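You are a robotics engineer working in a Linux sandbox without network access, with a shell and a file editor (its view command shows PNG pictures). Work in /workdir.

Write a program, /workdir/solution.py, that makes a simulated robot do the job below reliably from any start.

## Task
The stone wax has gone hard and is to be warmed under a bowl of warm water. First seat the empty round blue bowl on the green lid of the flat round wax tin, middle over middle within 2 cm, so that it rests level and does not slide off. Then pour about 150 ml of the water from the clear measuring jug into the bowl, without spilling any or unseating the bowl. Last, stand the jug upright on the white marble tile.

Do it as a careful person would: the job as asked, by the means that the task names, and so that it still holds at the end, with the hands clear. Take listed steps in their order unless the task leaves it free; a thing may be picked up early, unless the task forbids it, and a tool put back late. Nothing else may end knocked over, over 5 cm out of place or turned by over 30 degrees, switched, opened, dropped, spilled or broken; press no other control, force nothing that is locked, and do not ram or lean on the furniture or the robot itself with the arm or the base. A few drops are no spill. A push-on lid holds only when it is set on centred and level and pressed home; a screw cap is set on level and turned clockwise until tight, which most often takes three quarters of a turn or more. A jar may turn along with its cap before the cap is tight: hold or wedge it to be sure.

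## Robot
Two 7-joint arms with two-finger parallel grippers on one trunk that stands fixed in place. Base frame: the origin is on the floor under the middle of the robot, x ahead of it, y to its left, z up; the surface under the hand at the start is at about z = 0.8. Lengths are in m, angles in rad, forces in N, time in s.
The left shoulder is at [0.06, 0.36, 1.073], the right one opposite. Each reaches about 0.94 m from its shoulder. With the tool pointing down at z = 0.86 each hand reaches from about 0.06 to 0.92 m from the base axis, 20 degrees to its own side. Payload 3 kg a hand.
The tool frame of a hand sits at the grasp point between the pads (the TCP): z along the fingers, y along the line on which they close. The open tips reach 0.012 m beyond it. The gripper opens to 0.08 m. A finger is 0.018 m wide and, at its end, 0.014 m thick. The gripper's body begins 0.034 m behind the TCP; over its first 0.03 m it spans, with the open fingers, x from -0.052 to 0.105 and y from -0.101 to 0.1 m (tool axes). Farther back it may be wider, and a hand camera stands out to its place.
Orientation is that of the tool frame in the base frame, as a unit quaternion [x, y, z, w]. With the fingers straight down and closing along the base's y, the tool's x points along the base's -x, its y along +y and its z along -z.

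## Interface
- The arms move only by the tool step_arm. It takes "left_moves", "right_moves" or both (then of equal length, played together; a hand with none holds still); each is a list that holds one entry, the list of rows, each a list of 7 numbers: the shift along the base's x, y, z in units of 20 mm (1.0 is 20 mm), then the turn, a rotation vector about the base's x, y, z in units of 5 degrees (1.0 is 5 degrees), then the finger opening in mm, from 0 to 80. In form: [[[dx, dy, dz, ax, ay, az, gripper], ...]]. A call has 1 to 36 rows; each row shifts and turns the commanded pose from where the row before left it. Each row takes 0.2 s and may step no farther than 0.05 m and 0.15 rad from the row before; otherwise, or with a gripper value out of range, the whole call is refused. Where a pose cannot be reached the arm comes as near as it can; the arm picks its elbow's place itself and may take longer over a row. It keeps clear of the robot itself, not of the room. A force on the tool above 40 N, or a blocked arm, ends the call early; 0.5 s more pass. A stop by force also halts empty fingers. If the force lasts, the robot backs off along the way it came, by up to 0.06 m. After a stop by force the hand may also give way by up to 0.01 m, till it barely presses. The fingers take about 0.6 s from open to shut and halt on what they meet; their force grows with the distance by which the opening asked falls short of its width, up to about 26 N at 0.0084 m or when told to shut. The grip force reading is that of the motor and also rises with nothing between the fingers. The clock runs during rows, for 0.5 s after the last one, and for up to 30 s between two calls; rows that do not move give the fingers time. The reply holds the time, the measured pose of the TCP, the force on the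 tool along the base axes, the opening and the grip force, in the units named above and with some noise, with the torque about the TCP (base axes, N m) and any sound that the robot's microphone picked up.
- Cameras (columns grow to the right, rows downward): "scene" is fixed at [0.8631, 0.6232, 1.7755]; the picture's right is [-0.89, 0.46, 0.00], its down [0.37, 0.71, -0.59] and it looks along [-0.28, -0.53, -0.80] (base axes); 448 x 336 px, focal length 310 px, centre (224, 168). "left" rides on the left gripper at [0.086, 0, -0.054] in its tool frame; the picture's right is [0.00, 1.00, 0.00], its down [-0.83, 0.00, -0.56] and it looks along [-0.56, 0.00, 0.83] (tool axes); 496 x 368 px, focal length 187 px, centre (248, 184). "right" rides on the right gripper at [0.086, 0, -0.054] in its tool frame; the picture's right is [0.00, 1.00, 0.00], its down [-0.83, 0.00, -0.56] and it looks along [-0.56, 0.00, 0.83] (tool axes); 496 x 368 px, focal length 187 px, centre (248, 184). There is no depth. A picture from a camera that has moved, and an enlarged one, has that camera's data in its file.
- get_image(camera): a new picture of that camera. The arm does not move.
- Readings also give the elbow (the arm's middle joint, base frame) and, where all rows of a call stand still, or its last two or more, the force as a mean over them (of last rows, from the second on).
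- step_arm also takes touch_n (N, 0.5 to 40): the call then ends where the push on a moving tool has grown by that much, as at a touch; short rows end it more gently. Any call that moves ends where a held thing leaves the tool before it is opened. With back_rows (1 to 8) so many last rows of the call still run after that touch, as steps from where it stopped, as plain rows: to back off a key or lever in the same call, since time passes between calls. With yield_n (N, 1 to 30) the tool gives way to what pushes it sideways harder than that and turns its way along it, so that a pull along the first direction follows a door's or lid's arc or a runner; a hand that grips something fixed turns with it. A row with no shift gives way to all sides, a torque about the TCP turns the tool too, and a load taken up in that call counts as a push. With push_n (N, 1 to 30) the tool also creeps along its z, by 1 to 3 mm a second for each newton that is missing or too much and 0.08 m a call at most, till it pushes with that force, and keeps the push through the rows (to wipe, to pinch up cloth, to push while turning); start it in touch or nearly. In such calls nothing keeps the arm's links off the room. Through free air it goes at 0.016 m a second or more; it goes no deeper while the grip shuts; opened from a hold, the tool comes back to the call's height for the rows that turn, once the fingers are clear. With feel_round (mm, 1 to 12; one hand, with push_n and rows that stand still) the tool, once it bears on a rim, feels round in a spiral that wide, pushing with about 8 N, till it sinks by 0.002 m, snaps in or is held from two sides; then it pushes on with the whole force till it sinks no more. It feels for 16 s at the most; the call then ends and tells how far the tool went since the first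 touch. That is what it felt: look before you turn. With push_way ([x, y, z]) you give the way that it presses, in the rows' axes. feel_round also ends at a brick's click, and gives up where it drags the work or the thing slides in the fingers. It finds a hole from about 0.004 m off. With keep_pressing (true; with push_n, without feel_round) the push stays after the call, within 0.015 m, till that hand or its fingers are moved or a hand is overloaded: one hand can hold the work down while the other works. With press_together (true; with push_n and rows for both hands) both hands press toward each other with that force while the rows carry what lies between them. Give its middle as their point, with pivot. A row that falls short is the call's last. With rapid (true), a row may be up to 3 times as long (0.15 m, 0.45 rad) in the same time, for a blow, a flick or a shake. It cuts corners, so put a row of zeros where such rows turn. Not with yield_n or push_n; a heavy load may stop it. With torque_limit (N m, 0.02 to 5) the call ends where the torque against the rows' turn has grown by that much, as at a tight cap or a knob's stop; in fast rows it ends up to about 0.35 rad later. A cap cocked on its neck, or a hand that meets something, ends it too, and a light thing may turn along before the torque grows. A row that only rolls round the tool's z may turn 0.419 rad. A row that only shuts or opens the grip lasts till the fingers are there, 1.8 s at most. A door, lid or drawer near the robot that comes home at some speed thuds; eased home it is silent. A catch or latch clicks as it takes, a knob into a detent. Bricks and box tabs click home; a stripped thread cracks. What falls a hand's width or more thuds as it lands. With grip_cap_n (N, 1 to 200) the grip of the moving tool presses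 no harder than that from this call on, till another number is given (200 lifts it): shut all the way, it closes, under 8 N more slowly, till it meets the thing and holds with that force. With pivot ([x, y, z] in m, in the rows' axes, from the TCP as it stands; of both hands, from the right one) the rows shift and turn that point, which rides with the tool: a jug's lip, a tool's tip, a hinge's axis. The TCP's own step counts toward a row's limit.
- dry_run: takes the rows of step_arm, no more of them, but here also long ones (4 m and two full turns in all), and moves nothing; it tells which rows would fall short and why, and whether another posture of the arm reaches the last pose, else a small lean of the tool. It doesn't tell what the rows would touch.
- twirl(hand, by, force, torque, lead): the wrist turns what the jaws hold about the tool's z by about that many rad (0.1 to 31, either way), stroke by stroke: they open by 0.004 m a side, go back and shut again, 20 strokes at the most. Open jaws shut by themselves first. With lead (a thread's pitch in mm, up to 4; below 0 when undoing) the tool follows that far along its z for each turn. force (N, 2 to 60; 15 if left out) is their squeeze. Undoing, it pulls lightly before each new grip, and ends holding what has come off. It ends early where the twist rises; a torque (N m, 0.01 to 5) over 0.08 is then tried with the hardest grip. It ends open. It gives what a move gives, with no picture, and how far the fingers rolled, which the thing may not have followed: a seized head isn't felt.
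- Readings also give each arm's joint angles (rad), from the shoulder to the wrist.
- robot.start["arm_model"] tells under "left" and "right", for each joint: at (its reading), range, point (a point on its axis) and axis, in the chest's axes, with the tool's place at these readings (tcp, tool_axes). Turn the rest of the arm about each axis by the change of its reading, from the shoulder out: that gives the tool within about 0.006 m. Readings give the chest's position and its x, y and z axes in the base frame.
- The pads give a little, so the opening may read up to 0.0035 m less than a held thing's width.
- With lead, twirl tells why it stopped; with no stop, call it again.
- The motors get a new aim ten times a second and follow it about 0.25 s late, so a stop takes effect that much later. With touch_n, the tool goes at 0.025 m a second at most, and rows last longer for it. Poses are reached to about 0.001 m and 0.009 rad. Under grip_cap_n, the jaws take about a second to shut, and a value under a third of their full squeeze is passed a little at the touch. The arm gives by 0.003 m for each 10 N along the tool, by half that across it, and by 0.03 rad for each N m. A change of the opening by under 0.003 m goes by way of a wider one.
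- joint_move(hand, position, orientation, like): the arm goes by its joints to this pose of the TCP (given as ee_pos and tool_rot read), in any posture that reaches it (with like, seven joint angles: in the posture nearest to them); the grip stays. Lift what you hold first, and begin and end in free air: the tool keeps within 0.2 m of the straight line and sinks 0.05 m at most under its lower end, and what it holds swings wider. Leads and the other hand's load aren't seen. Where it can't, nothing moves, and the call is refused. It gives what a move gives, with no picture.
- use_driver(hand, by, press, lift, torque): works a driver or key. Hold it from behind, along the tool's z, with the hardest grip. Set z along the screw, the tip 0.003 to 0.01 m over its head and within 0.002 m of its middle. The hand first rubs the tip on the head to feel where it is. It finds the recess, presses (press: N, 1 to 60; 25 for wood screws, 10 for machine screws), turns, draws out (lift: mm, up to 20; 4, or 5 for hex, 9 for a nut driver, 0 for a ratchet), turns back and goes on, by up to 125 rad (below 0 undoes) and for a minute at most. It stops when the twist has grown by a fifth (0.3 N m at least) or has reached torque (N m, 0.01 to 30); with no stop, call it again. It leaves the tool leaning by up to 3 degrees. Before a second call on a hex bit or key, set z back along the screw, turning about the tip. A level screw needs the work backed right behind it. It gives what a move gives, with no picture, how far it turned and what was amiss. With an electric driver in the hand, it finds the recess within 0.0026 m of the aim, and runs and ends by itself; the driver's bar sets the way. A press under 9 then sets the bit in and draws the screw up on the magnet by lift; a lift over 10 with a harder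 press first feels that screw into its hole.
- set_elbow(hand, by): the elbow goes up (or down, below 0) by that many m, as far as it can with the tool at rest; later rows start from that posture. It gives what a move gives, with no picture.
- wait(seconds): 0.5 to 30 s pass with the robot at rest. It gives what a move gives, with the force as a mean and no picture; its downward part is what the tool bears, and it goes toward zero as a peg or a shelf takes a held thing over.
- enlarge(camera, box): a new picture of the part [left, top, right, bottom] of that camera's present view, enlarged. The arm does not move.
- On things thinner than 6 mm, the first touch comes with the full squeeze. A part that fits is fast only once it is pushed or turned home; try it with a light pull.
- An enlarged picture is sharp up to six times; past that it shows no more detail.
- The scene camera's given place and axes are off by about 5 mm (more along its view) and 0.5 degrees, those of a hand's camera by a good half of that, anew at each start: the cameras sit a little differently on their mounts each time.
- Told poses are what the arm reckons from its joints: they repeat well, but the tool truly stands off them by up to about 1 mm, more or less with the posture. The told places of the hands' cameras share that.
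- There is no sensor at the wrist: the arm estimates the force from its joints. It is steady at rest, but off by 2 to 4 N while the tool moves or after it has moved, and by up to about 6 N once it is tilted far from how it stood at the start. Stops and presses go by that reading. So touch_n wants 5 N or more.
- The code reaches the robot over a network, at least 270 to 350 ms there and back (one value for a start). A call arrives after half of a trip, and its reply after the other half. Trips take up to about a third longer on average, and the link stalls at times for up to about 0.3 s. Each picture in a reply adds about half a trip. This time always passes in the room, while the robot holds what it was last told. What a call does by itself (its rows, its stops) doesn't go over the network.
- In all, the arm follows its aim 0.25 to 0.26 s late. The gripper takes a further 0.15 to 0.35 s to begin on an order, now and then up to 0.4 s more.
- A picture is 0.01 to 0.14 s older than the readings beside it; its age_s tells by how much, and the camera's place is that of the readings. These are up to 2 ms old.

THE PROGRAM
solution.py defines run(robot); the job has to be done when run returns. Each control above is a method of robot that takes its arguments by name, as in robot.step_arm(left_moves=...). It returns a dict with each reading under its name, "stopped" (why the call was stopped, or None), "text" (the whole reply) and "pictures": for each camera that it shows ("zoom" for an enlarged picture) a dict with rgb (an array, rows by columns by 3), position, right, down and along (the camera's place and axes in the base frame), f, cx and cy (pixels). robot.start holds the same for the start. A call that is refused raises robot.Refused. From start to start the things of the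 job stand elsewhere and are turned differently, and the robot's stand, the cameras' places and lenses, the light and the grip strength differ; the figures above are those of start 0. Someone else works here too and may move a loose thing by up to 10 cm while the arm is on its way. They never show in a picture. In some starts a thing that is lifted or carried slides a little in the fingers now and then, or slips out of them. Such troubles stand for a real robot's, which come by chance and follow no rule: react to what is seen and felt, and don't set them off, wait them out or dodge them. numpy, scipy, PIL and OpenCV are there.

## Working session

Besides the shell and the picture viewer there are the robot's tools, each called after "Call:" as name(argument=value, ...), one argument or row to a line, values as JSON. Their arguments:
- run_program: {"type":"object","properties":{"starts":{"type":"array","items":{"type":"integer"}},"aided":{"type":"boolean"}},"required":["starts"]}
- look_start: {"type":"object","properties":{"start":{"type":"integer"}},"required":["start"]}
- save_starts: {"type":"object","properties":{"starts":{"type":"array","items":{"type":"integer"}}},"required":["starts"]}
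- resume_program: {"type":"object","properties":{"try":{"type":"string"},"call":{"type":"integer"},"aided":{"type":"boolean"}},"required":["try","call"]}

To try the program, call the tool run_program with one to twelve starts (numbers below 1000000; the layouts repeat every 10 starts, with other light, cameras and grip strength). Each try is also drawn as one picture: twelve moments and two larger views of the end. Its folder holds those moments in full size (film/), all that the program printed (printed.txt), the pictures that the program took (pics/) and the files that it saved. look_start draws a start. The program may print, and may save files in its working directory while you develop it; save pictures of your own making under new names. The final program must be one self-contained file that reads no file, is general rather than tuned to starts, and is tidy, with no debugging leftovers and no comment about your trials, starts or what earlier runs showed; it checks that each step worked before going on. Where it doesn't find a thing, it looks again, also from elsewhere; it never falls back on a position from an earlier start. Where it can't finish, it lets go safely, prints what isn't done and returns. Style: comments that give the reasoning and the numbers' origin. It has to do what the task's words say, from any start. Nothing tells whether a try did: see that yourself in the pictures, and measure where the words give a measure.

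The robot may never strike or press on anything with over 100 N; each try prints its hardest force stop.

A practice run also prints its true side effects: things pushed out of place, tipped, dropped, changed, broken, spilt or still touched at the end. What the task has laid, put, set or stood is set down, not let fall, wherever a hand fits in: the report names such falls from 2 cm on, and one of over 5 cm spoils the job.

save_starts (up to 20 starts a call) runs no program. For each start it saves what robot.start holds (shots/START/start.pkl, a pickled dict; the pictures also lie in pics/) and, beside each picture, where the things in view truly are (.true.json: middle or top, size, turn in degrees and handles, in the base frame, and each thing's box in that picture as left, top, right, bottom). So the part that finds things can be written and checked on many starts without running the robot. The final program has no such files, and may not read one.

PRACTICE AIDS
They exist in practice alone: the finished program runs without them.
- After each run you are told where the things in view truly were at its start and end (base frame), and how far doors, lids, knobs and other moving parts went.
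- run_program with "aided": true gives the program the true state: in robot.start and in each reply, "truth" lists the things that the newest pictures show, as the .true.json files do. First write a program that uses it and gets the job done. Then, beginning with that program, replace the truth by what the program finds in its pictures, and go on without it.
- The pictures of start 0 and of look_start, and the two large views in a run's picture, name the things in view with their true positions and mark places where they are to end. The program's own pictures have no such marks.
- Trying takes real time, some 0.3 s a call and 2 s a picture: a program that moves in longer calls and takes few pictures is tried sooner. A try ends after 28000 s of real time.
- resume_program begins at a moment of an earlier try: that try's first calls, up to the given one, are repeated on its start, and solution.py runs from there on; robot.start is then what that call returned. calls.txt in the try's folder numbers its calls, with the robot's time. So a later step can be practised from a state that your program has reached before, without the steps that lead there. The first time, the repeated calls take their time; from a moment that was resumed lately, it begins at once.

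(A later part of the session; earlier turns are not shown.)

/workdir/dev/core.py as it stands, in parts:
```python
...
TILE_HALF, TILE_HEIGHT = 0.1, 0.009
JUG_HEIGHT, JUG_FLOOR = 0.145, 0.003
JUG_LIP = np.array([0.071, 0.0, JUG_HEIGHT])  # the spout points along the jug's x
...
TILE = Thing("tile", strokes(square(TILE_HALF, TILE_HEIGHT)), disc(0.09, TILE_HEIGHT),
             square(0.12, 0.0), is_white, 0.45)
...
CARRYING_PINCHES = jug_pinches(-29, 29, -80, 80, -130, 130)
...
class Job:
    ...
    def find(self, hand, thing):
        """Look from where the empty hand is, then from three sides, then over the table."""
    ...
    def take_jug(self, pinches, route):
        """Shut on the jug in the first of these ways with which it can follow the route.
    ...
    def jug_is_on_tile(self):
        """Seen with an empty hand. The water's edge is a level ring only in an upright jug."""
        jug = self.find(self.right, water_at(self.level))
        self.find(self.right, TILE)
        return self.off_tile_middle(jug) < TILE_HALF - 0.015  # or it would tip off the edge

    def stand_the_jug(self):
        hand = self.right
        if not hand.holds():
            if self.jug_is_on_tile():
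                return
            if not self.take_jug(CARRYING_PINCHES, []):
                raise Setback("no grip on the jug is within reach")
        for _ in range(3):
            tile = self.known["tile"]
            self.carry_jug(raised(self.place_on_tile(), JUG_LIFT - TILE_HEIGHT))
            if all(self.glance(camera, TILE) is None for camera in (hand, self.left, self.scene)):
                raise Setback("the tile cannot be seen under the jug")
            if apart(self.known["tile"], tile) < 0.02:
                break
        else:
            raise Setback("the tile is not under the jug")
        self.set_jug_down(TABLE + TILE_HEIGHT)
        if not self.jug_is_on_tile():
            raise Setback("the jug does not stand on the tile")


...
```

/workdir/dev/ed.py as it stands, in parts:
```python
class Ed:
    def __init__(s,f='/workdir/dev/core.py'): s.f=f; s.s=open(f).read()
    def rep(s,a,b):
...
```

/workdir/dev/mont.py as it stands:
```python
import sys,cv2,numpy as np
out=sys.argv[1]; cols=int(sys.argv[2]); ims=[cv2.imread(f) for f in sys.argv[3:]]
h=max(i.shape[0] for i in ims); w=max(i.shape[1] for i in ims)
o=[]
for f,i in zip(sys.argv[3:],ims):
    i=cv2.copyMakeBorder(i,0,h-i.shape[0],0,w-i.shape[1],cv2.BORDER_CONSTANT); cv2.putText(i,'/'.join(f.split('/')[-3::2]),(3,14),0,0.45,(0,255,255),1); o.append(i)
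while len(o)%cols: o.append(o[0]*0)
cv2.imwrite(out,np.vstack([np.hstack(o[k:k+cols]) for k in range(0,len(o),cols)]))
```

```bash
cd /workdir; cat dev/ed.py; cat dev/build.py; cat dev/tail.py; cat dev/sum.py; python3 - <<'EOF'
import re
p='/workdir/dev/core.py'
s=open(p).read()
a="JUG_HEIGHT, JUG_FLOOR = 0.145, 0.003"
assert a in s
s=s.replace(a,"JUG_HEIGHT, JUG_FLOOR = 0.145, 0.006")
a='''            if self.jug_is_on_tile():
                return
            if not self.take_jug(CARRYING_PINCHES, []):
'''
b='''            self.find(hand, TILE)
            if not self.take_jug(CARRYING_PINCHES, []):
'''
assert a in s
s=s.replace(a,b)
open(p,'w').write(s)
EOF
cp dev/core.py solution.py; awk 'length>100' solution.py; python3 -c "import ast;ast.parse(open('/workdir/solution.py').read())"
```

```text
class Ed:
    def __init__(s,f='/workdir/dev/core.py'): s.f=f; s.s=open(f).read()
    def rep(s,a,b):
        assert s.s.count(a)==1,(s.s.count(a),a)
        s.s=s.s.replace(a,b)
    def between(s,a,b,new):
        assert s.s.count(a)==1,(s.s.count(a),a)
        i=s.s.index(a); j=s.s.index(b,i+1); s.s=s.s[:i]+new+s.s[j:]
    def save(s): open(s.f,'w').write(s.s)
import sys
s=open('/workdir/dev/core.py').read()+open('/workdir/dev/tail.py').read()
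for f in sys.argv[1:]: s+='\n'+open('/workdir/dev/'+f+'.py').read()
open('/workdir/solution.py','w').write(s)
compile(s,'solution.py','exec')

# ================= debug tail =================
import builtins, time as _time, traceback, pickle
np.set_printoptions(precision=4, suppress=True, linewidth=200)
_OUT = open('out.txt', 'a')
def print(*a):
    builtins.print(*a, file=_OUT, flush=True)
    if str(a[0]).startswith(('Could', 'Done', 'Not done')): builtins.print(*a)
TRUTH = {}; PICS = []
NAMES = {'bowl': 'water bowl', 'tin': 'wax tin lid', 'jug': 'measuring jug', 'tile': 'marble floor tile'}
class Spy:
    def __init__(s, robot):
        s._r = robot; s.start = robot.start; s.Refused = robot.Refused; s.n = 0; s.clock = 0; s.note(robot.start)
    def note(s, r):
        s.clock = r.get('clock', s.clock)
        for k, c in (r.get('pictures') or {}).items(): PICS.append((s.n, k, c['position'], {x['name']: x for x in r.get('truth', []) or []}))
        for x in r.get('truth', []) or []:
            old = TRUTH.get(x['name']); TRUTH[x['name']] = x
    def __getattr__(s, name):
        f = getattr(s._r, name)
        def call(**kw):
            s.n += 1
            r = f(**kw); s.note(r)
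            if name == 'step_arm':
                side = 'left' if 'left_moves' in kw else 'right'
                if VERBOSE or r['stopped']:
                    print(f"   #{s.n} t{s.clock:.1f} {side} rows {len(kw[side+'_moves'][0])}", np.array(r[side+'_ee_pos']), 'F', np.round(r[side+'_ft_force'], 1), 'w', r[side+'_width'], 'q7', r[side+'_joint angles'][6] if side+'_joint angles' in r else '', (r['stopped'] or '')[:90])
            if name == 'dry_run' and 'every row is in reach' not in r['text']: print('   dry', r['text'][23:110])
            return r
        return call
def true_pose(n):
    T = TRUTH.get(NAMES[n])
    if T is None: return None
    c = np.array(T['centre'], float); yaw = T['yaw'] * DEG
    if n == 'jug': c = c - .0125 * heading(yaw); yaw += np.pi
    return np.r_[c[:2], .8 if n == 'tin' else T['foot_top_z'][0], yaw, T['tilt']]
def err(n, p):
    if p is None: return 'None'
    t = true_pose(n)
    if t is None: return str(p)
    return f"{p[:3]} lean {np.hypot(*p[4:])/DEG:.1f} | err mm {np.round((p[:3]-t[:3])*1000,1)} yaw {wrapped(p[3]-t[3])/DEG:.0f} true tilt {t[4]}"
LAST = {}
_fitted = fitted
def fitted(*a, **k):
    r = _fitted(*a, **k); LAST['m'] = r[1]; LAST['p'] = r[0]; return r
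_note = Job.note
def note(self, thing, c):
    r = _note(self, thing, c); LAST['m'] = max([x[1] for x in c], default=-1); return r
Job.note = note
def watch(cls, name, show=None):
    f = getattr(cls, name)
    def g(self, *a, **k):
        if show is None: print(f'#{SPY.n} t{SPY.clock:.1f} > {name}', getattr(self, 'name', ''))
        r = f(self, *a, **k)
        if show: print(f'#{SPY.n} t{SPY.clock:.1f} {name}', show(self, a, r), f"(m {LAST.get('m',0):.2f})")
        return r
    g.__name__ = name; setattr(cls, name, g)
def W(cls, name, show=None):
    if hasattr(cls, name): watch(cls, name, show)
for n in ('find_the_things', 'seat_the_bowl', 'take_bowl', 'pour_the_water', 'take_jug', 'stand_the_jug', 'make_room','set_jug_down','check_the_bowl'): W(Job, n)
for n in ('let_go', 'release', 'pinch'): W(Hand, n)
W(Hand, 'calibrate', lambda s, a, r: r * 1000)
W(Job, 'glance', lambda s, a, r: f'{a[0].name} {a[1].name} ' + err(a[1].name, r))
W(Job, 'survey', lambda s, a, r: '; '.join(t.name + ' ' + err(t.name, s.known[t.name]) for t in a[1:]))
W(Job, 'measure_bowl', lambda s, a, r: err('bowl', r))
W(Job, 'measure_tin', lambda s, a, r: err('tin', r))
W(Job, 'tin_stays', lambda s, a, r: f'{r} ' + err('tin', LAST['p']))
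W(Job, 'place_on_tile', lambda s, a, r: f'{r[:2]} off {s.off_tile_middle(r):.3f}')
W(Job, 'held_bowl', lambda s, a, r: f'pinch {r} ' + err('bowl', chained(s.left.pose, inverse(r))))
W(Job, 'measure_jug', lambda s, a, r: err('jug', r) + f' level {s.level:.3f}')
W(Job, 'level_in_hand', lambda s, a, r: f'{r:.4f}')
W(Job, 'follow_slide', lambda s, a, r: f'grip {s.jug_grip} ' + err('jug', chained(s.right.pose, inverse(s.jug_grip))))
W(Job, 'pool', lambda s, a, r: f"{-1 if r is None else r:.0f} ml; jug tilt told {np.hypot(*chained(s.right.pose, inverse(s.jug_grip))[4:])/DEG:.1f} true {TRUTH.get('measuring jug',{}).get('tilt')} centre err {np.round(1000*(placed(chained(s.right.pose, inverse(s.jug_grip)), np.array([-.0125,0,.072]))[0]-TRUTH.get('measuring jug',{}).get('centre',[0,0,0])),0)}")
_run = run
def run(robot):
    global SPY
    SPY = Spy(robot); t = _time.process_time()
    try:
        HOOK(SPY)
    except Exception:
        print(traceback.format_exc()); builtins.print(traceback.format_exc()[-400:])
    pickle.dump(PICS, open('pics.pkl', 'wb'))
    print('end t', SPY.clock, 'cpu', _time.process_time() - t)
HOOK = _run
VERBOSE = True
import sys,re,glob,numpy as np
np.set_printoptions(precision=2,suppress=True,linewidth=200)
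S={}
for pat in sys.argv[1:]:
  for f in sorted(glob.glob(f'/workdir/runs/{pat}*/out.txt')):
    for l in open(f):
        m=re.match(r'#\d+ t\S+ (glance \w+ \w+|measure_\w+|held_bowl|tin_stays) (.*)',l)
        if not m: continue
        e=re.search(r'err mm \[(.*?)\] yaw (\S+).*\(m (\S+)\)',m[2])
        if e is None or 'False' in m[2]: print(f[14:-8],l[:150].strip()); continue
        v=[*map(float,e[1].split()),float(e[3]),float(e[2]) if 'measure_jug' in m[1] else 0]
        if np.hypot(*v[:2])>(15 if 'glance' in m[1] else 7): print(f[14:-8],l[:190].strip())
        S.setdefault(m[1],[]).append(v)
for k,A in S.items():
    A=np.array(A); print(f'{k:20s}',len(A),'mean',A.mean(0)[:3],'max',abs(A).max(0)[[0,1,2,4]],'match',A[:,3].min(),np.median(A[:,3]).round(2))
```

```bash
cd /workdir; python3 dev/build.py; tail -3 solution.py
```

```text
    print('end t', SPY.clock, 'cpu', _time.process_time() - t)
HOOK = _run
VERBOSE = True
```

Call:
run_program(
  starts=[100,101,102,103,104,105,106,107,108,109],
)

```text
start 100: the program ran to its end; ended at 241 s after 131 calls; force stops 0; side effects: tile was pushed out of place; picture: runs/029_start100/film.png
truly, at the start (base frame, m): water bowl middle [0.681, 0.431, 0.84], turned 85.0 degrees; wax tin lid middle [0.653, 0.05, 0.825], turned -90.0 degrees; measuring jug middle [0.617, -0.45, 0.872], turned -19.0 degrees; marble floor tile middle [0.821, -0.174, 0.804], turned 153.0 degrees; stone wax tin middle [0.653, 0.05, 0.814], turned -90.0 degrees
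truly, at the end (base frame, m): water bowl middle [0.653, 0.049, 0.872], turned 9.0 degrees; wax tin lid middle [0.653, 0.05, 0.825], turned -90.0 degrees; measuring jug middle [0.858, -0.141, 0.881], turned -134.0 degrees; marble floor tile middle [0.871, -0.131, 0.804], turned 137.0 degrees
truly, parts that move: left bench drawer slides from 0 (shut) to 360 (open) mm: 0 at the start, 0 to 0 on the way, 0 at the end; right bench drawer slides from 0 (shut) to 360 (open) mm: 0 at the start, 0 to 0 on the way, 0 at the end
Could not seat the bowl: the left fingers did not close on the wall.
Could not pour the water: the jug is not in the hand as it should be.
Done: the bowl is on the tin with about 147 ml, the jug on the tile.

start 101: the program ran to its end; ended at 151 s after 85 calls; force stops 0; side effects: none; picture: runs/029_start101/film.png
truly, at the start (base frame, m): water bowl middle [0.656, 0.454, 0.84], turned 10.0 degrees; wax tin lid middle [0.65, 0.124, 0.825], turned -90.0 degrees; measuring jug middle [0.515, -0.345, 0.872], turned -42.0 degrees; marble floor tile middle [0.825, -0.367, 0.804], turned 99.0 degrees; stone wax tin middle [0.65, 0.124, 0.814], turned -90.0 degrees
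truly, at the end (base frame, m): water bowl middle [0.651, 0.124, 0.872], turned -66.0 degrees; wax tin lid middle [0.65, 0.124, 0.825], turned -90.0 degrees; measuring jug middle [0.804, -0.375, 0.881], turned -147.0 degrees; marble floor tile middle [0.825, -0.367, 0.804], turned 99.0 degrees
truly, parts that move: left bench drawer slides from 0 (shut) to 360 (open) mm: 0 at the start, 0 to 0 on the way, 0 at the end; right bench drawer slides from 0 (shut) to 360 (open) mm: 0 at the start, 0 to 0 on the way, 0 at the end
Done: the bowl is on the tin with about 152 ml, the jug on the tile.

start 102: the program ran to its end; ended at 173 s after 97 calls; force stops 0; side effects: none; picture: runs/029_start102/film.png
truly, at the start (base frame, m): water bowl middle [0.751, 0.366, 0.84], turned 124.0 degrees; wax tin lid middle [0.707, 0.0, 0.825], turned -90.0 degrees; measuring jug middle [0.616, -0.326, 0.872], turned -81.0 degrees; marble floor tile middle [0.89, -0.389, 0.804], turned -31.0 degrees
truly, at the end (base frame, m): water bowl middle [0.704, -0.002, 0.872], turned 41.0 degrees; measuring jug middle [0.873, -0.394, 0.881], turned -149.0 degrees; marble floor tile middle [0.89, -0.389, 0.804], turned -31.0 degrees
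truly, parts that move: left bench drawer slides from 0 (shut) to 360 (open) mm: 0 at the start, 0 to 0 on the way, 0 at the end; right bench drawer slides from 0 (shut) to 360 (open) mm: 0 at the start, 0 to 0 on the way, 0 at the end
Could not seat the bowl: the left fingers did not close on the wall.
Done: the bowl is on the tin with about 144 ml, the jug on the tile.

start 103: the program ran to its end; ended at 152 s after 85 calls; force stops 0; side effects: none; picture: runs/029_start103/film.png
truly, at the start (base frame, m): water bowl middle [0.828, 0.35, 0.84], turned -124.0 degrees; wax tin lid middle [0.7, -0.048, 0.825], turned -90.0 degrees; measuring jug middle [0.565, -0.452, 0.872], turned -28.0 degrees; marble floor tile middle [0.928, -0.322, 0.804], turned 163.0 degrees; stone wax tin middle [0.7, -0.048, 0.814], turned -90.0 degrees
truly, at the end (base frame, m): water bowl middle [0.697, -0.049, 0.872], turned 164.0 degrees; measuring jug middle [0.911, -0.322, 0.881], turned -144.0 degrees; marble floor tile middle [0.928, -0.322, 0.804], turned 163.0 degrees
truly, parts that move: left bench drawer slides from 0 (shut) to 360 (open) mm: 0 at the start, 0 to 0 on the way, 0 at the end; right bench drawer slides from 0 (shut) to 360 (open) mm: 0 at the start, 0 to 0 on the way, 0 at the end
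Done: the bowl is on the tin with about 147 ml, the jug on the tile.

start 104: the program ran to its end; ended at 195 s after 111 calls; force stops 0; side effects: none; picture: runs/029_start104/film.png
truly, at the start (base frame, m): water bowl middle [0.841, 0.284, 0.84], turned 16.0 degrees; wax tin lid middle [0.706, 0.0, 0.825], turned -90.0 degrees; measuring jug middle [0.65, -0.297, 0.872], turned 6.0 degrees; marble floor tile middle [0.899, -0.223, 0.804], turned -170.0 degrees
truly, at the end (base frame, m): water bowl middle [0.704, -0.002, 0.872], turned -56.0 degrees; measuring jug middle [0.887, -0.236, 0.881], turned -138.0 degrees; marble floor tile middle [0.899, -0.223, 0.804], turned -170.0 degrees
truly, parts that move: left bench drawer slides from 0 (shut) to 360 (open) mm: 0 at the start, 0 to 0 on the way, 0 at the end; right bench drawer slides from 0 (shut) to 360 (open) mm: 0 at the start, 0 to 0 on the way, 0 at the end
Could not seat the bowl: the left hand lost its load.
Done: the bowl is on the tin with about 149 ml, the jug on the tile.

start 105: the program ran to its end; ended at 202 s after 108 calls; force stops 0; side effects: none; picture: runs/029_start105/film.png
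truly, at the start (base frame, m): water bowl middle [0.551, 0.305, 0.84], turned 170.0 degrees; wax tin lid middle [0.65, -0.131, 0.825], turned -90.0 degrees; measuring jug middle [0.512, -0.534, 0.872], turned -152.0 degrees; marble floor tile middle [0.845, -0.502, 0.804], turned -77.0 degrees; stone wax tin middle [0.65, -0.131, 0.814], turned -90.0 degrees
truly, at the end (base frame, m): water bowl middle [0.651, -0.132, 0.872], turned 106.0 degrees; measuring jug middle [0.83, -0.504, 0.881], turned -157.0 degrees; marble floor tile middle [0.845, -0.502, 0.804], turned -77.0 degrees
truly, parts that move: left bench drawer slides from 0 (shut) to 360 (open) mm: 0 at the start, 0 to 0 on the way, 0 at the end; right bench drawer slides from 0 (shut) to 360 (open) mm: 0 at the start, 0 to 0 on the way, 0 at the end
Could not pour the water: the jug has slid too far to pour safely.
Done: the bowl is on the tin with about 149 ml, the jug on the tile.

start 106: the program ran to its end; ended at 147 s after 86 calls; force stops 0; side effects: none; picture: runs/029_start106/film.png
truly, at the start (base frame, m): water bowl middle [0.693, 0.369, 0.84], turned 35.0 degrees; wax tin lid middle [0.732, 0.0, 0.825], turned -90.0 degrees; measuring jug middle [0.605, -0.484, 0.872], turned -71.0 degrees; marble floor tile middle [0.936, -0.199, 0.804], turned 68.0 degrees; stone wax tin middle [0.732, 0.0, 0.814], turned -90.0 degrees
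truly, at the end (base frame, m): water bowl middle [0.73, -0.003, 0.872], turned -38.0 degrees; measuring jug middle [0.895, -0.212, 0.881], turned -137.0 degrees; marble floor tile middle [0.936, -0.199, 0.804], turned 68.0 degrees
truly, parts that move: left bench drawer slides from 0 (shut) to 360 (open) mm: 0 at the start, 0 to 0 on the way, 0 at the end
Done: the bowl is on the tin with about 144 ml, the jug on the tile.

start 107: the program ran to its end; ended at 155 s after 89 calls; force stops 0; side effects: none; picture: runs/029_start107/film.png
truly, at the start (base frame, m): water bowl middle [0.721, 0.274, 0.84], turned 120.0 degrees; wax tin lid middle [0.655, 0.05, 0.825], turned -90.0 degrees; measuring jug middle [0.642, -0.346, 0.872], turned 19.0 degrees; marble floor tile middle [0.902, -0.287, 0.804], turned 139.0 degrees; stone wax tin middle [0.655, 0.05, 0.814], turned -90.0 degrees
truly, at the end (base frame, m): water bowl middle [0.656, 0.05, 0.872], turned 59.0 degrees; wax tin lid middle [0.655, 0.05, 0.825], turned -90.0 degrees; measuring jug middle [0.889, -0.291, 0.881], turned -145.0 degrees; marble floor tile middle [0.902, -0.287, 0.804], turned 139.0 degrees
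truly, parts that move: left bench drawer slides from 0 (shut) to 360 (open) mm: 0 at the start, 0 to 0 on the way, 0 at the end; right bench drawer slides from 0 (shut) to 360 (open) mm: 0 at the start, 0 to 0 on the way, 0 at the end
Done: the bowl is on the tin with about 149 ml, the jug on the tile.

start 108: the program ran to its end; ended at 157 s after 85 calls; force stops 0; side effects: none; picture: runs/029_start108/film.png
truly, at the start (base frame, m): water bowl middle [0.707, 0.17, 0.84], turned 48.0 degrees; wax tin lid middle [0.715, -0.05, 0.825], turned -90.0 degrees; measuring jug middle [0.56, -0.255, 0.872], turned 108.0 degrees; marble floor tile middle [0.804, -0.444, 0.804], turned -47.0 degrees; stone wax tin middle [0.715, -0.05, 0.814], turned -90.0 degrees
truly, at the end (base frame, m): water bowl middle [0.713, -0.05, 0.872], turned -9.0 degrees; measuring jug middle [0.792, -0.444, 0.881], turned -155.0 degrees; marble floor tile middle [0.804, -0.444, 0.804], turned -47.0 degrees
truly, parts that move: left bench drawer slides from 0 (shut) to 360 (open) mm: 0 at the start, 0 to 0 on the way, 0 at the end
Done: the bowl is on the tin with about 149 ml, the jug on the tile.

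start 109: the program ran to its end; ended at 166 s after 88 calls; force stops 0; side effects: none; picture: runs/029_start109/film.png
truly, at the start (base frame, m): water bowl middle [0.79, 0.457, 0.84], turned 165.0 degrees; wax tin lid middle [0.695, 0.0, 0.825], turned -90.0 degrees; measuring jug middle [0.611, -0.169, 0.872], turned 95.0 degrees; marble floor tile middle [0.887, -0.172, 0.804], turned 152.0 degrees; stone wax tin middle [0.695, 0.0, 0.814], turned -90.0 degrees
truly, at the end (base frame, m): water bowl middle [0.695, 0.001, 0.872], turned 88.0 degrees; wax tin lid middle [0.695, 0.0, 0.825], turned -90.0 degrees; measuring jug middle [0.876, -0.182, 0.881], turned -136.0 degrees; marble floor tile middle [0.887, -0.172, 0.804], turned 152.0 degrees
truly, parts that move: left bench drawer slides from 0 (shut) to 360 (open) mm: 0 at the start, 0 to 0 on the way, 0 at the end
Done: the bowl is on the tin with about 147 ml, the jug on the tile.
```

```bash
cd /workdir; grep -v "^   #" runs/029_start100/out.txt | cut -c1-170; ls runs/029_start100 runs/029_start100/pics | head -100
```

```text
#0 t0.0 calibrate [ 2.6073  4.5261 -9.3795] (m 0.81)
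#0 t0.0 calibrate [-1.0767 -0.5697  3.5237] (m 0.73)
#0 t0.0 > find_the_things 
#2 t2.3 survey tin [ 0.6537  0.053   0.8    -2.0553  0.      0.    ]; tile [ 0.8243 -0.1735  0.8     1.0909  0.      0.    ]; jug [ 0.6056 -0.4471  0.8     2.2348  0.    
#4 t6.0 survey bowl [ 0.6786  0.4312  0.8    -2.5138  0.      0.    ] (m 0.90)
#4 t6.0 > seat_the_bowl 
#5 t6.0 glance left bowl [ 0.6785  0.4304  0.8    -2.5127  0.      0.    ] (m 0.91)
#6 t6.0 glance right tin [ 0.6539  0.0531  0.8    -2.0614  0.      0.    ] (m 0.84)
#8 t12.4 > take_bowl 
#10 t16.8 glance left bowl [0.6807 0.4317 0.8    2.6324 0.     0.    ] (m 0.82)
#11 t16.8 measure_bowl [ 0.6807  0.4315  0.8     0.     -0.      0.    ] (m 0.83)
#11 t16.8 > pinch left
#14 t25.2 > release left
Could not seat the bowl: the left fingers did not close on the wall.
#16 t29.1 > let_go left
#17 t33.5 > let_go right
#18 t37.4 > seat_the_bowl 
#19 t37.4 glance left bowl [0.7289 0.4476 0.8    3.     0.     0.    ] (m 0.61)
#20 t37.4 glance right tin [ 0.6536  0.0512  0.8    -2.0515  0.      0.    ] (m 0.81)
#22 t43.3 > take_bowl 
#24 t47.6 glance left bowl [0.7312 0.4482 0.8    2.6528 0.     0.    ] (m 0.79)
#25 t47.6 measure_bowl [ 0.7318  0.4482  0.8     0.     -0.      0.    ] (m 0.83)
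#25 t47.6 > pinch left
#32 t64.0 glance right tin [ 0.6561  0.0503  0.8    -2.7927  0.      0.    ] (m 0.69)
#33 t64.0 measure_tin [ 0.6541  0.0501  0.8    -2.7927  0.      0.    ] (m 0.84)
#35 t64.0 held_bowl pinch [-0.0847 -0.0131  0.0527 -1.4396  0.0332 -0.2905] [ 0.6032  0.1962  0.8473 -1.3524  0.0468  0.0117] (m 0.56)
#38 t70.5 held_bowl pinch [-0.0845 -0.014   0.0532 -1.4397  0.0339 -0.2878] [ 0.6549  0.0503  0.8497 -1.3754 -0.0028  0.0001] (m 0.58)
#41 t75.3 tin_stays True [ 0.6537  0.0502  0.8    -2.7927  0.      0.    ] (m 0.65)
#41 t75.3 > release left
#44 t79.8 tin_stays True [ 0.654   0.0499  0.8    -2.7927  0.      0.    ] (m 0.62)
#44 t79.8 > check_the_bowl 
#45 t79.8 glance left bowl [0.6522 0.0484 0.832  1.2827 0.     0.    ] (m 0.82)
#46 t79.8 measure_bowl [ 0.6528  0.048   0.832   0.     -0.      0.    ] (m 0.84)
#46 t79.8 > pour_the_water 
#48 t86.5 > take_jug 
#51 t90.5 glance right jug [ 0.6048 -0.4454  0.8     3.0265  0.      0.    ] (m 0.60)
#52 t90.5 measure_jug [ 0.6047 -0.4453  0.8     2.7949  0.      0.    ] level 0.041 (m 0.54)
#55 t95.2 glance right jug [ 0.6014 -0.4444  0.8    -1.7919  0.      0.    ] (m 0.68)
#55 t95.2 > pinch right
#60 t102.7 level_in_hand 0.0445 (m 0.67)
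Could not pour the water: the jug is not in the hand as it should be.
#69 t122.2 > let_go left
#70 t125.8 > let_go right
#73 t133.4 > release right
#76 t140.7 > pour_the_water 
#78 t144.5 > take_jug 
#81 t147.2 glance right jug [ 0.6025 -0.4468  0.8     2.9788  0.      0.    ] (m 0.55)
#82 t147.2 measure_jug [ 0.6024 -0.4461  0.8     2.8747  0.      0.    ] level 0.041 (m 0.58)
#85 t152.1 glance right jug [ 0.6018 -0.4425  0.8    -1.6934  0.      0.    ] (m 0.63)
#85 t152.1 > pinch right
#90 t159.7 level_in_hand 0.0446 (m 0.67)
#94 t166.9 level_in_hand 0.0423 (m 0.77)
#94 t166.9 > check_the_bowl 
#95 t166.9 glance left bowl [0.6475 0.0517 0.832  1.8891 0.     0.    ] (m 0.84)
#96 t166.9 measure_bowl [ 0.651   0.0498  0.832   0.     -0.      0.    ] (m 0.93)
#103 t186.7 pool 118 ml; jug tilt told 49.6 true None centre err [763. -44. 987.] (m 0.93)
#109 t199.5 pool 147 ml; jug tilt told 49.6 true None centre err [763. -44. 987.] (m 0.93)
#111 t207.9 > check_the_bowl 
#112 t207.9 glance left bowl [0.6479 0.0516 0.832  1.9085 0.     0.    ] (m 0.82)
#113 t207.9 measure_bowl [ 0.6509  0.0501  0.832   0.     -0.      0.    ] (m 0.93)
#113 t207.9 > stand_the_jug 
#114 t207.9 place_on_tile [ 0.8243 -0.1735] off 0.000 (m 0.93)
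#117 t215.8 glance right tile [ 0.8732 -0.1322  0.8     0.8325  0.      0.    ] (m 0.56)
#118 t215.8 place_on_tile [ 0.8732 -0.1322] off 0.000 (m 0.56)
#121 t221.1 glance right tile [ 0.8715 -0.1316  0.8     0.8202  0.      0.    ] (m 0.64)
#121 t221.1 > set_jug_down 
#123 t226.4 > release right
#126 t230.3 glance right jug [ 0.8688 -0.1305  0.809   2.4978  0.      0.    ] (m 0.71)
#127 t230.3 glance right tile [ 0.8719 -0.1321  0.8     0.8202  0.      0.    ] (m 0.75)
#127 t230.3 > check_the_bowl 
#128 t230.3 glance left bowl [0.6473 0.0521 0.832  1.9089 0.     0.    ] (m 0.83)
#129 t230.3 measure_bowl [ 0.6525  0.047   0.832   0.     -0.      0.    ] (m 0.93)
#129 t230.3 > let_go left
#130 t236.9 > let_go right
Done: the bowl is on the tin with about 147 ml, the jug on the tile.
end t 241.0 cpu 12.32010747
runs/029_start100:
calls.txt
film
film.png
out.txt
pics
pics.pkl
printed.txt
solution.py

runs/029_start100/pics:
000_left.json
000_left.png
000_right.json
000_right.png
000_scene.json
000_scene.png
002_right.json
002_right.png
005_left.json
005_left.png
006_left.json
006_left.png
007_right.json
007_right.png
012_left.json
012_left.png
013_zoom.json
013_zoom.png
025_left.json
025_left.png
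026_right.json
026_right.png
031_left.json
031_left.png
032_zoom.json
032_zoom.png
042_right.json
042_right.png
043_zoom.json
043_zoom.png
044_left.json
044_left.png
045_zoom.json
045_zoom.png
048_left.json
048_left.png
049_zoom.json
049_zoom.png
052_zoom.json
052_zoom.png
056_zoom.json
056_zoom.png
057_left.json
057_left.png
059_zoom.json
059_zoom.png
065_right.json
065_right.png
066_zoom.json
066_zoom.png
070_right.json
070_right.png
075_right.json
075_right.png
076_zoom.json
076_zoom.png
080_right.json
080_right.png
081_zoom.json
081_zoom.png
084_zoom.json
084_zoom.png
087_zoom.json
087_zoom.png
103_right.json
103_right.png
104_zoom.json
104_zoom.png
108_right.json
108_right.png
113_right.json
113_right.png
114_zoom.json
114_zoom.png
118_right.json
118_right.png
119_zoom.json
119_zoom.png
120_left.json
120_left.png
121_zoom.json
121_zoom.png
130_zoom.json
130_zoom.png
137_zoom.json
137_zoom.png
140_left.json
140_left.png
141_zoom.json
```

View /workdir/runs/029_start100/film.png

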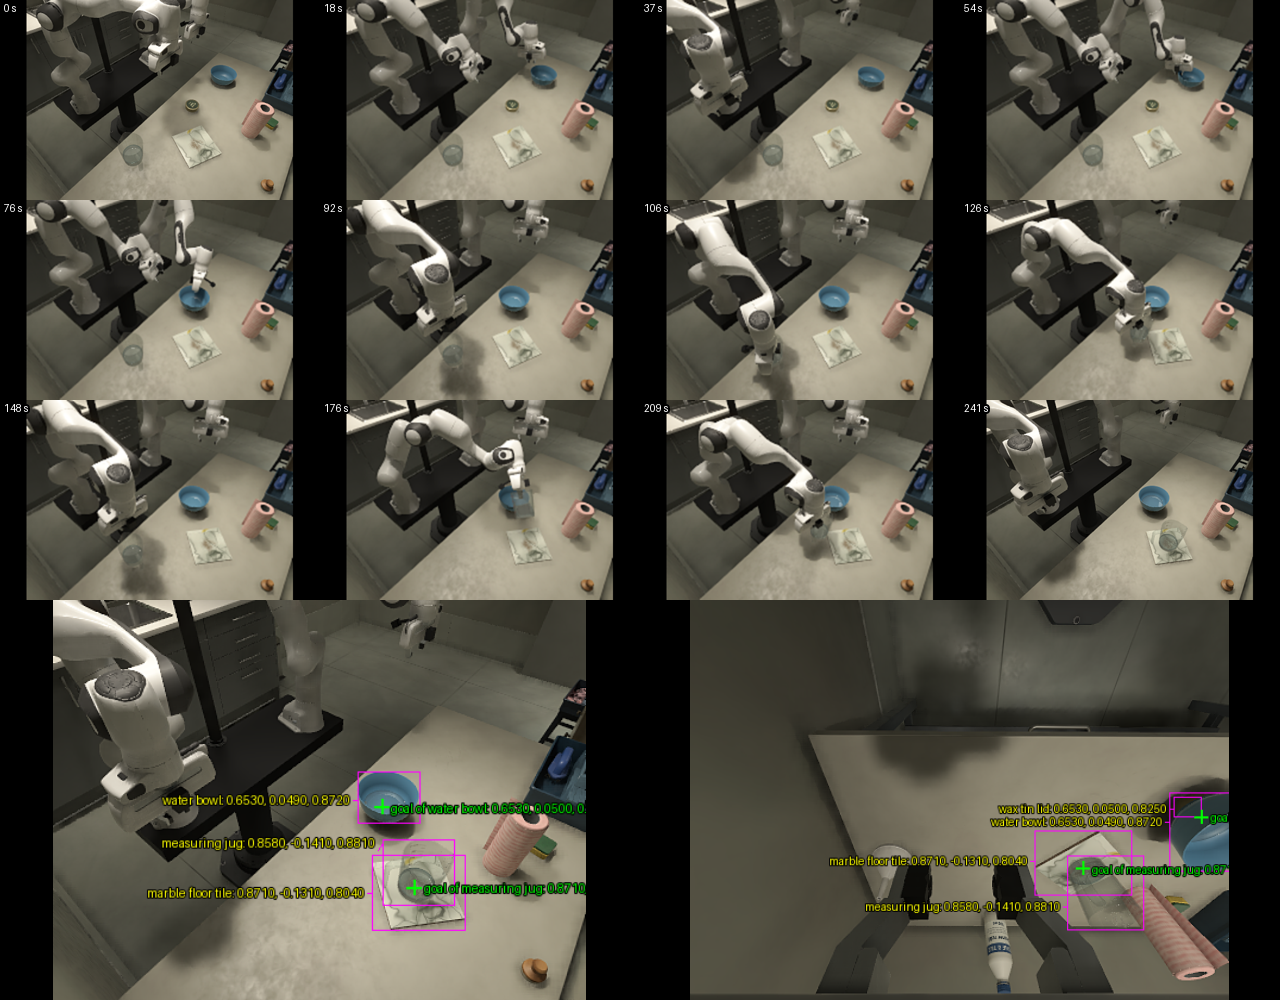

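```bash
cd /workdir; awk '/#55 t95/,/#76 t140/' runs/029_start100/out.txt | cut -c1-170; python3 dev/mont.py dev/m.png 3 runs/029_start100/pics/{084_zoom,087_zoom}.png $(ls runs/029_start100/pics/*.png | awk -F/ '{n=substr($NF,1,3)+0; if(n>87&&n<=104)print}'); ls runs/029_start100/film; sed -n 55,80p runs/029_start100/calls.txt | cut -c1-140; grep -E "level_in_hand|Could" runs/029_start10*/out.txt | cut -c1-150
```

```text
#55 t95.2 glance right jug [ 0.6014 -0.4444  0.8    -1.7919  0.      0.    ] (m 0.68)
#55 t95.2 > pinch right
   #56 t97.3 right rows 3 [ 0.6421 -0.4895  0.9692] F [ 1.3 -1.4  0. ] w 0.03 q7 -1.0 
   #57 t101.0 right rows 14 [ 0.6411 -0.4869  0.9154] F [ 0.  -1.3  1.3] w 0.03 q7 -1.014 
   #58 t102.7 right rows 2 [ 0.6411 -0.4867  0.9151] F [ 0.4 -1.6  1. ] w 0.004 q7 -1.025 
#60 t102.7 level_in_hand 0.0445 (m 0.67)
   #61 t106.3 right rows 4 [ 0.6414 -0.4868  0.945 ] F [ 0.4 -1.2 -0.9] w 0.003 q7 -1.007 
   #62 t111.1 right rows 19 [ 0.7009 -0.2364  0.9459] F [-0.4 -1.3  1.7] w 0.0031 q7 0.33 
Could not pour the water: the jug is not in the hand as it should be.
#69 t122.2 > let_go left
   #70 t125.8 left rows 13 [0.4498 0.4996 1.15  ] F [ 0.  -1.3  0.7] w 0.08 q7 -0.382 
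#70 t125.8 > let_go right
   #71 t130.4 right rows 19 [ 0.6413 -0.4867  0.9457] F [ 2.6 -2.6  0.4] w 0.003 q7 -1.004 
   #72 t132.0 right rows 26 [ 0.6417 -0.4864  0.9414] F [ 1.4 -2.   1.8] w 0.0029 q7 -1.011 stopped in row 3 (right hand): the force on the tool changed by as much as was
   #73 t133.4 right rows 25 [ 0.6415 -0.4873  0.9406] F [ 1.9 -0.4  0.8] w 0.003 q7 -1.021 stopped in row 3 (right hand): the force on the tool changed by as much as was 
#73 t133.4 > release right
   #74 t135.8 right rows 2 [ 0.6409 -0.4864  0.9384] F [ 2.3 -0.1  0.8] w 0.0299 q7 -1.009 
   #75 t138.0 right rows 7 [ 0.6432 -0.49    1.0091] F [ 1.1 -0.8  0.9] w 0.0299 q7 -0.993 
   #76 t140.7 right rows 9 [ 0.449  -0.4997  1.1485] F [ 0.5 -1.   1.5] w 0.0299 q7 -0.265 
00_0s.png
01_18s.png
02_37s.png
03_54s.png
04_76s.png
05_92s.png
06_106s.png
07_126s.png
08_148s.png
09_176s.png
10_209s.png
11_241s.png
55 95.5 s get_image
56 97.3 s step_arm
57 101.0 s step_arm
58 102.7 s step_arm
59 103.0 s get_image
60 103.6 s enlarge
61 106.3 s step_arm
62 111.1 s step_arm
63 111.4 s get_image
64 112.0 s enlarge
65 115.1 s wait
66 115.4 s enlarge
67 118.7 s wait
68 119.0 s enlarge
69 122.2 s wait
70 125.8 s step_arm
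71 130.4 s step_arm
72 132.0 s step_arm
73 133.4 s step_arm
74 135.8 s step_arm
75 138.0 s step_arm
76 140.7 s step_arm
77 141.1 s dry_run
78 144.5 s step_arm
79 144.8 s dry_run
80 147.2 s step_arm
runs/029_start100/out.txt:Could not seat the bowl: the left fingers did not close on the wall.
runs/029_start100/out.txt:#60 t102.7 level_in_hand 0.0445 (m 0.67)
runs/029_start100/out.txt:Could not pour the water: the jug is not in the hand as it should be.
runs/029_start100/out.txt:#90 t159.7 level_in_hand 0.0446 (m 0.67)
runs/029_start100/out.txt:#94 t166.9 level_in_hand 0.0423 (m 0.77)
runs/029_start101/out.txt:#47 t72.2 level_in_hand 0.0437 (m 0.63)
runs/029_start101/out.txt:#51 t80.0 level_in_hand 0.0416 (m 0.68)
runs/029_start102/out.txt:Could not seat the bowl: the left fingers did not close on the wall.
runs/029_start102/out.txt:#60 t98.7 level_in_hand 0.0451 (m 0.81)
runs/029_start102/out.txt:#64 t105.0 level_in_hand 0.0428 (m 0.84)
runs/029_start103/out.txt:#47 t72.5 level_in_hand 0.0444 (m 0.79)
runs/029_start103/out.txt:#51 t79.9 level_in_hand 0.0435 (m 0.83)
runs/029_start104/out.txt:Could not seat the bowl: the left hand lost its load.
runs/029_start104/out.txt:#74 t119.0 level_in_hand 0.0442 (m 0.61)
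runs/029_start104/out.txt:#78 t127.4 level_in_hand 0.0426 (m 0.68)
runs/029_start105/out.txt:#46 t72.5 level_in_hand 0.0440 (m 0.84)
runs/029_start105/out.txt:#50 t81.0 level_in_hand 0.0310 (m 0.86)
runs/029_start105/out.txt:Could not pour the water: the jug has slid too far to pour safely.
runs/029_start105/out.txt:#71 t122.8 level_in_hand 0.0432 (m 0.85)
runs/029_start105/out.txt:#75 t131.3 level_in_hand 0.0427 (m 0.88)
runs/029_start106/out.txt:#47 t70.3 level_in_hand 0.0452 (m 0.63)
runs/029_start106/out.txt:#51 t78.1 level_in_hand 0.0434 (m 0.69)
runs/029_start107/out.txt:#52 t77.1 level_in_hand 0.0447 (m 0.55)
runs/029_start107/out.txt:#56 t86.3 level_in_hand 0.0440 (m 0.68)
runs/029_start108/out.txt:#47 t72.9 level_in_hand 0.0434 (m 0.73)
runs/029_start108/out.txt:#52 t87.7 level_in_hand 0.0439 (m 0.78)
runs/029_start109/out.txt:#50 t80.0 level_in_hand 0.0452 (m 0.69)
runs/029_start109/out.txt:#55 t95.2 level_in_hand 0.0421 (m 0.80)
```

```bash
cd /workdir; for s in 100 101 103 105 106; do echo == $s; grep -A9 "> pinch right" runs/029_start$s/out.txt | cut -c1-120 | grep -v "rows 3 \|rows 14\|pinch\|glance\|check"; done; echo; echo == 104; grep -A9 "> pinch left" runs/029_start104/out.txt | cut -c1-120; grep -B8 -A1 "lost its load\|slid to\|does not hang" runs/02[0-8]*/out.txt | grep -v "runs/02[678].*right" | cut -c6-140 | tail -60
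```

```text
== 100
   #58 t102.7 right rows 2 [ 0.6411 -0.4867  0.9151] F [ 0.4 -1.6  1. ] w 0.004 q7 -1.025 
#60 t102.7 level_in_hand 0.0445 (m 0.67)
   #61 t106.3 right rows 4 [ 0.6414 -0.4868  0.945 ] F [ 0.4 -1.2 -0.9] w 0.003 q7 -1.007 
   #62 t111.1 right rows 19 [ 0.7009 -0.2364  0.9459] F [-0.4 -1.3  1.7] w 0.0031 q7 0.33 
Could not pour the water: the jug is not in the hand as it should be.
#69 t122.2 > let_go left
   #70 t125.8 left rows 13 [0.4498 0.4996 1.15  ] F [ 0.  -1.3  0.7] w 0.08 q7 -0.382 
--
   #88 t159.7 right rows 2 [ 0.6416 -0.4838  0.9148] F [0.1 0.9 0.5] w 0.0038 q7 -1.049 
#90 t159.7 level_in_hand 0.0446 (m 0.67)
   #91 t162.5 right rows 4 [ 0.6418 -0.4842  0.9439] F [-0.7  0.4 -5.8] w 0.0038 q7 -1.047 
   #92 t166.9 right rows 18 [ 0.699  -0.2361  0.9438] F [ 0.4 -1.  -2.3] w 0.0038 q7 0.368 
#94 t166.9 level_in_hand 0.0423 (m 0.77)
== 101
   #45 t72.2 right rows 2 [ 0.5196 -0.3872  0.9161] F [-0.3 -1.7 -1.6] w 0.0031 q7 -0.478 
#47 t72.2 level_in_hand 0.0437 (m 0.63)
   #48 t75.0 right rows 4 [ 0.5192 -0.388   0.946 ] F [-0.7 -1.7 -6.7] w 0.0031 q7 -0.447 
   #49 t80.0 right rows 21 [ 0.6978 -0.1603  0.9457] F [-0.2 -1.4 -6.3] w 0.0031 q7 0.468 
#51 t80.0 level_in_hand 0.0416 (m 0.68)
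== 103
   #45 t72.5 right rows 2 [ 0.582  -0.4937  0.9158] F [ 0.1 -1.5  1.6] w 0.0036 q7 -0.908 
#47 t72.5 level_in_hand 0.0444 (m 0.79)
   #48 t75.4 right rows 4 [ 0.5818 -0.4937  0.9455] F [-1.5 -1.1 -7.6] w 0.0036 q7 -0.885 
   #49 t79.9 right rows 17 [ 0.744  -0.3343  0.9462] F [-2.   1.1 -4.1] w 0.0036 q7 0.164 
#51 t79.9 level_in_hand 0.0435 (m 0.83)
== 105
   #44 t72.5 right rows 2 [ 0.47   -0.5229  0.9151] F [-0.8 -1.1  1.2] w 0.0029 q7 1.213 
#46 t72.5 level_in_hand 0.0440 (m 0.84)
   #47 t75.6 right rows 4 [ 0.4697 -0.5232  0.9455] F [-2.3 -0.5 -4.5] w 0.0029 q7 1.223 
   #48 t81.0 right rows 23 [ 0.6984 -0.4181  0.9446] F [-1.9 -1.7 -4.9] w 0.0029 q7 0.136 
#50 t81.0 level_in_hand 0.0310 (m 0.86)
Could not pour the water: the jug has slid too far to pour safely.
#50 t81.0 > let_go left
--
   #69 t122.8 right rows 2 [ 0.4691 -0.5238  0.916 ] F [ 0.2 -0.5  0.9] w 0.0029 q7 1.157 
#71 t122.8 level_in_hand 0.0432 (m 0.85)
   #72 t125.8 right rows 4 [ 0.4684 -0.5239  0.9454] F [ 0.2 -0.3 -4.9] w 0.0029 q7 1.182 
   #73 t131.3 right rows 22 [ 0.6984 -0.4171  0.946 ] F [-0.2 -0.7 -3.6] w 0.0029 q7 0.11 
#75 t131.3 level_in_hand 0.0427 (m 0.88)
== 106
   #45 t70.3 right rows 2 [ 0.588  -0.5261  0.9151] F [-3.5 -1.2  0.4] w 0.0029 q7 -0.265 
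#47 t70.3 level_in_hand 0.0452 (m 0.63)
   #48 t73.1 right rows 4 [ 0.5879 -0.5256  0.9458] F [-0.9  0.6 -5.1] w 0.0029 q7 -0.234 
   #49 t78.1 right rows 21 [ 0.7743 -0.2864  0.9457] F [-1.8 -0.1 -5. ] w 0.0029 q7 0.281 
#51 t78.1 level_in_hand 0.0434 (m 0.69)

== 104
#11 t15.6 > pinch left
   #12 t18.5 left rows 3 [0.7401 0.2954 0.9064] F [-1.3 -1.5  1. ] w 0.0304 q7 -1.518 
   #13 t22.1 left rows 14 [0.7527 0.2942 0.8532] F [ 1.3 -0.6  0.3] w 0.0304 q7 -1.506 
   #14 t23.9 left rows 2 [0.7528 0.2941 0.8545] F [0.8 1.2 1.8] w 0.0045 q7 -1.501 
   #15 t25.9 left rows 6 [0.7527 0.293  0.9036] F [-2.6  1.3 -0.8] w 0.0 q7 -1.511 
Could not seat the bowl: the left hand lost its load.
#15 t25.9 > let_go left
#15 t25.9 > release left
   #16 t27.6 left rows 2 [0.7526 0.293  0.9035] F [-2.7  1.2 -0.6] w 0.0301 q7 -1.511 
   #17 t29.8 left rows 7 [0.7355 0.2953 0.9711] F [0.5 1.1 1.3] w 0.0301 q7 -1.524 
--
#31 t53.4 > pinch left
   #32 t56.3 left rows 3 [0.7447 0.2968 0.9061] F [ 0.6 -0.4  0.7] w 0.0301 q7 -1.375 
   #33 t60.0 left rows 14 [0.7572 0.2961 0.8531] F [ 1.  -0.3  0.5] w 0.0301 q7 -1.347 
   #34 t61.6 left rows 2 [0.7577 0.2962 0.8539] F [1.9 0.  1.6] w 0.0026 q7 -1.344 
   #35 t63.7 left rows 6 [0.7569 0.296  0.9031] F [ 1.3 -0.8 -2.9] w 0.0026 q7 -1.381 
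   #36 t69.0 left rows 22 [0.6253 0.2205 0.9032] F [ 1.3 -1.2 -1.2] w 0.0026 q7 -2.491 
#38 t69.0 glance right tin [ 0.7082 -0.0002  0.8    -2.7794  0.      0.    ] (m 0.67)
#39 t69.0 measure_tin [ 0.7059 -0.0009  0.8    -2.7794  0.      0.    ] (m 0.77)
#41 t69.0 held_bowl pinch [-0.0832  0.0082  0.0563  4.6184 -0.0157 -0.2722] [ 0.6543  0.1422  0.8454 -7.4121  0.0231  0.
   #42 t75.4 left rows 12 [0.6758 0.0783 0.9056] F [0.5 0.8 0.2] w 0.0026 q7 -2.215 
021_start49/out.txt-#20 t32.5 glance left bowl [0.8013 0.5525 0.8   ] lean 0.0 | err mm [2.3 1.5 0. ] yaw -9 true tilt 0.0 (m 0.79)
021_start49/out.txt-#21 t32.5 measure_bowl [0.7993 0.5516 0.8   ] lean 0.0 | err mm [0.3 0.6 0. ] yaw -168 true tilt 0.0 (m 0.80)
021_start49/out.txt-#21 t32.5 > pinch left
021_start49/out.txt-   #22 t35.4 left rows 3 [0.7008 0.5267 0.9083] F [ 1.4 -0.1  0.2] w 0.0296 q7 -1.607 
021_start49/out.txt-   #23 t39.0 left rows 14 [0.7137 0.53   0.8547] F [3.4 0.6 1.8] w 0.0296 q7 -1.63 
021_start49/out.txt-   #24 t40.7 left rows 2 [0.7139 0.5297 0.8559] F [ 2.1 -0.7  4.5] w 0.0049 q7 -1.63 
021_start49/out.txt-   #25 t42.8 left rows 6 [0.7137 0.53   0.9056] F [ 0.5 -0.5 -0.8] w 0.0047 q7 -1.618 
021_start49/out.txt-   #26 t47.6 left rows 28 [0.6479 0.3216 0.9045] F [0.9 0.5 1.7] w 0.0 q7 -2.377 stopped in row 21 (left hand): the
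021_start49/out.txt:Could not seat the bowl: the left hand lost its load.
021_start49/out.txt-#26 t47.6 > let_go left

022_start94/out.txt-#16 t23.3 > pinch left
022_start94/out.txt-   #17 t26.2 left rows 3 [0.6876 0.3641 0.9071] F [-0.4 -0.2  1.3] w 0.03 q7 -1.593 
022_start94/out.txt-   #18 t29.9 left rows 14 [0.7015 0.3638 0.8535] F [-0.2 -1.4  1.2] w 0.03 q7 -1.593 
022_start94/out.txt-   #19 t31.5 left rows 2 [0.7015 0.3638 0.8539] F [ 0.5 -1.4  2.8] w 0.0029 q7 -1.593 
022_start94/out.txt-   #20 t33.5 left rows 6 [0.7013 0.3637 0.9034] F [-0.2 -0.3 -1.8] w 0.0027 q7 -1.587 
022_start94/out.txt-   #21 t39.1 left rows 24 [0.6268 0.2234 0.9035] F [-0.5 -0.8  1. ] w 0.0027 q7 -2.735 
022_start94/out.txt-#22 t39.1 glance right tin [0.7095 0.002  0.8   ] lean 0.0 | err mm [3.5 2.  0. ] yaw -70 true tilt 0.0 (m 0.72)
022_start94/out.txt-#23 t39.1 measure_tin [0.706  0.0013 0.8   ] lean 0.0 | err mm [-0.   1.3  0. ] yaw -70 true tilt 0.0 (m 0.89)
022_start94/out.txt:Could not seat the bowl: the bowl has slid to the finger tips.
022_start94/out.txt-#25 t39.1 > let_go left

023_start24/out.txt-   #13 t22.2 left rows 14 [0.7535 0.2935 0.8538] F [-2.  -0.6 -0.1] w 0.0304 q7 -1.501 
023_start24/out.txt-   #14 t23.8 left rows 2 [0.7542 0.2939 0.8546] F [-2.3  0.9  2.5] w 0.0043 q7 -1.503 
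023_start24/out.txt-   #15 t25.9 left rows 6 [0.7537 0.294  0.9041] F [-0.8  0.2 -1.5] w 0.0043 q7 -1.513 
023_start24/out.txt-   #16 t31.2 left rows 22 [0.624  0.2262 0.9035] F [-0.5  0.  -0.8] w 0.0039 q7 -2.697 
023_start24/out.txt-#17 t31.2 glance right tin [0.7095 0.0019 0.8   ] lean 0.0 | err mm [3.5 1.9 0. ] yaw -70 true tilt 0.0 (m 0.72)
023_start24/out.txt-#18 t31.2 measure_tin [0.7066 0.0011 0.8   ] lean 0.0 | err mm [0.6 1.1 0. ] yaw -70 true tilt 0.0 (m 0.85)
023_start24/out.txt-OFFSET 0.075 200
023_start24/out.txt-#20 t31.2 held_bowl pinch [-0.0876  0.0186  0.0759  4.6222 -0.0669 -0.2779] [0.6479 0.1419 0.8244] lean 3.2 | err m
023_start24/out.txt:Could not seat the bowl: the bowl has slid to the finger tips.
023_start24/out.txt-#20 t31.2 > let_go left

023_start24/out.txt-   #25 t47.6 left rows 7 [0.7363 0.2951 0.9448] F [-1.8  0.3 -1.3] w 0.03 q7 -1.52 
023_start24/out.txt-Traceback (most recent call last):
023_start24/out.txt-  File "solution.py", line 985, in run
023_start24/out.txt-    step()
023_start24/out.txt-    ~~~~^^
023_start24/out.txt-  File "solution.py", line 1050, in g
023_start24/out.txt-    r = f(self, *a, **k)
023_start24/out.txt-  File "solution.py", line 730, in seat_the_bowl
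023_start24/out.txt:    raise Setback("the bowl has slid to the finger tips")
023_start24/out.txt:<run_path>.Setback: the bowl has slid to the finger tips
023_start24/out.txt-

028_start53/out.txt-#73 t117.1 level_in_hand 0.0440 (m 0.82)
028_start53/out.txt-#77 t122.9 level_in_hand 0.0261 (m 0.51)
028_start53/out.txt:Could not pour the water: the jug has slid too far to pour safely.
028_start53/out.txt-#77 t122.9 > let_go left
```

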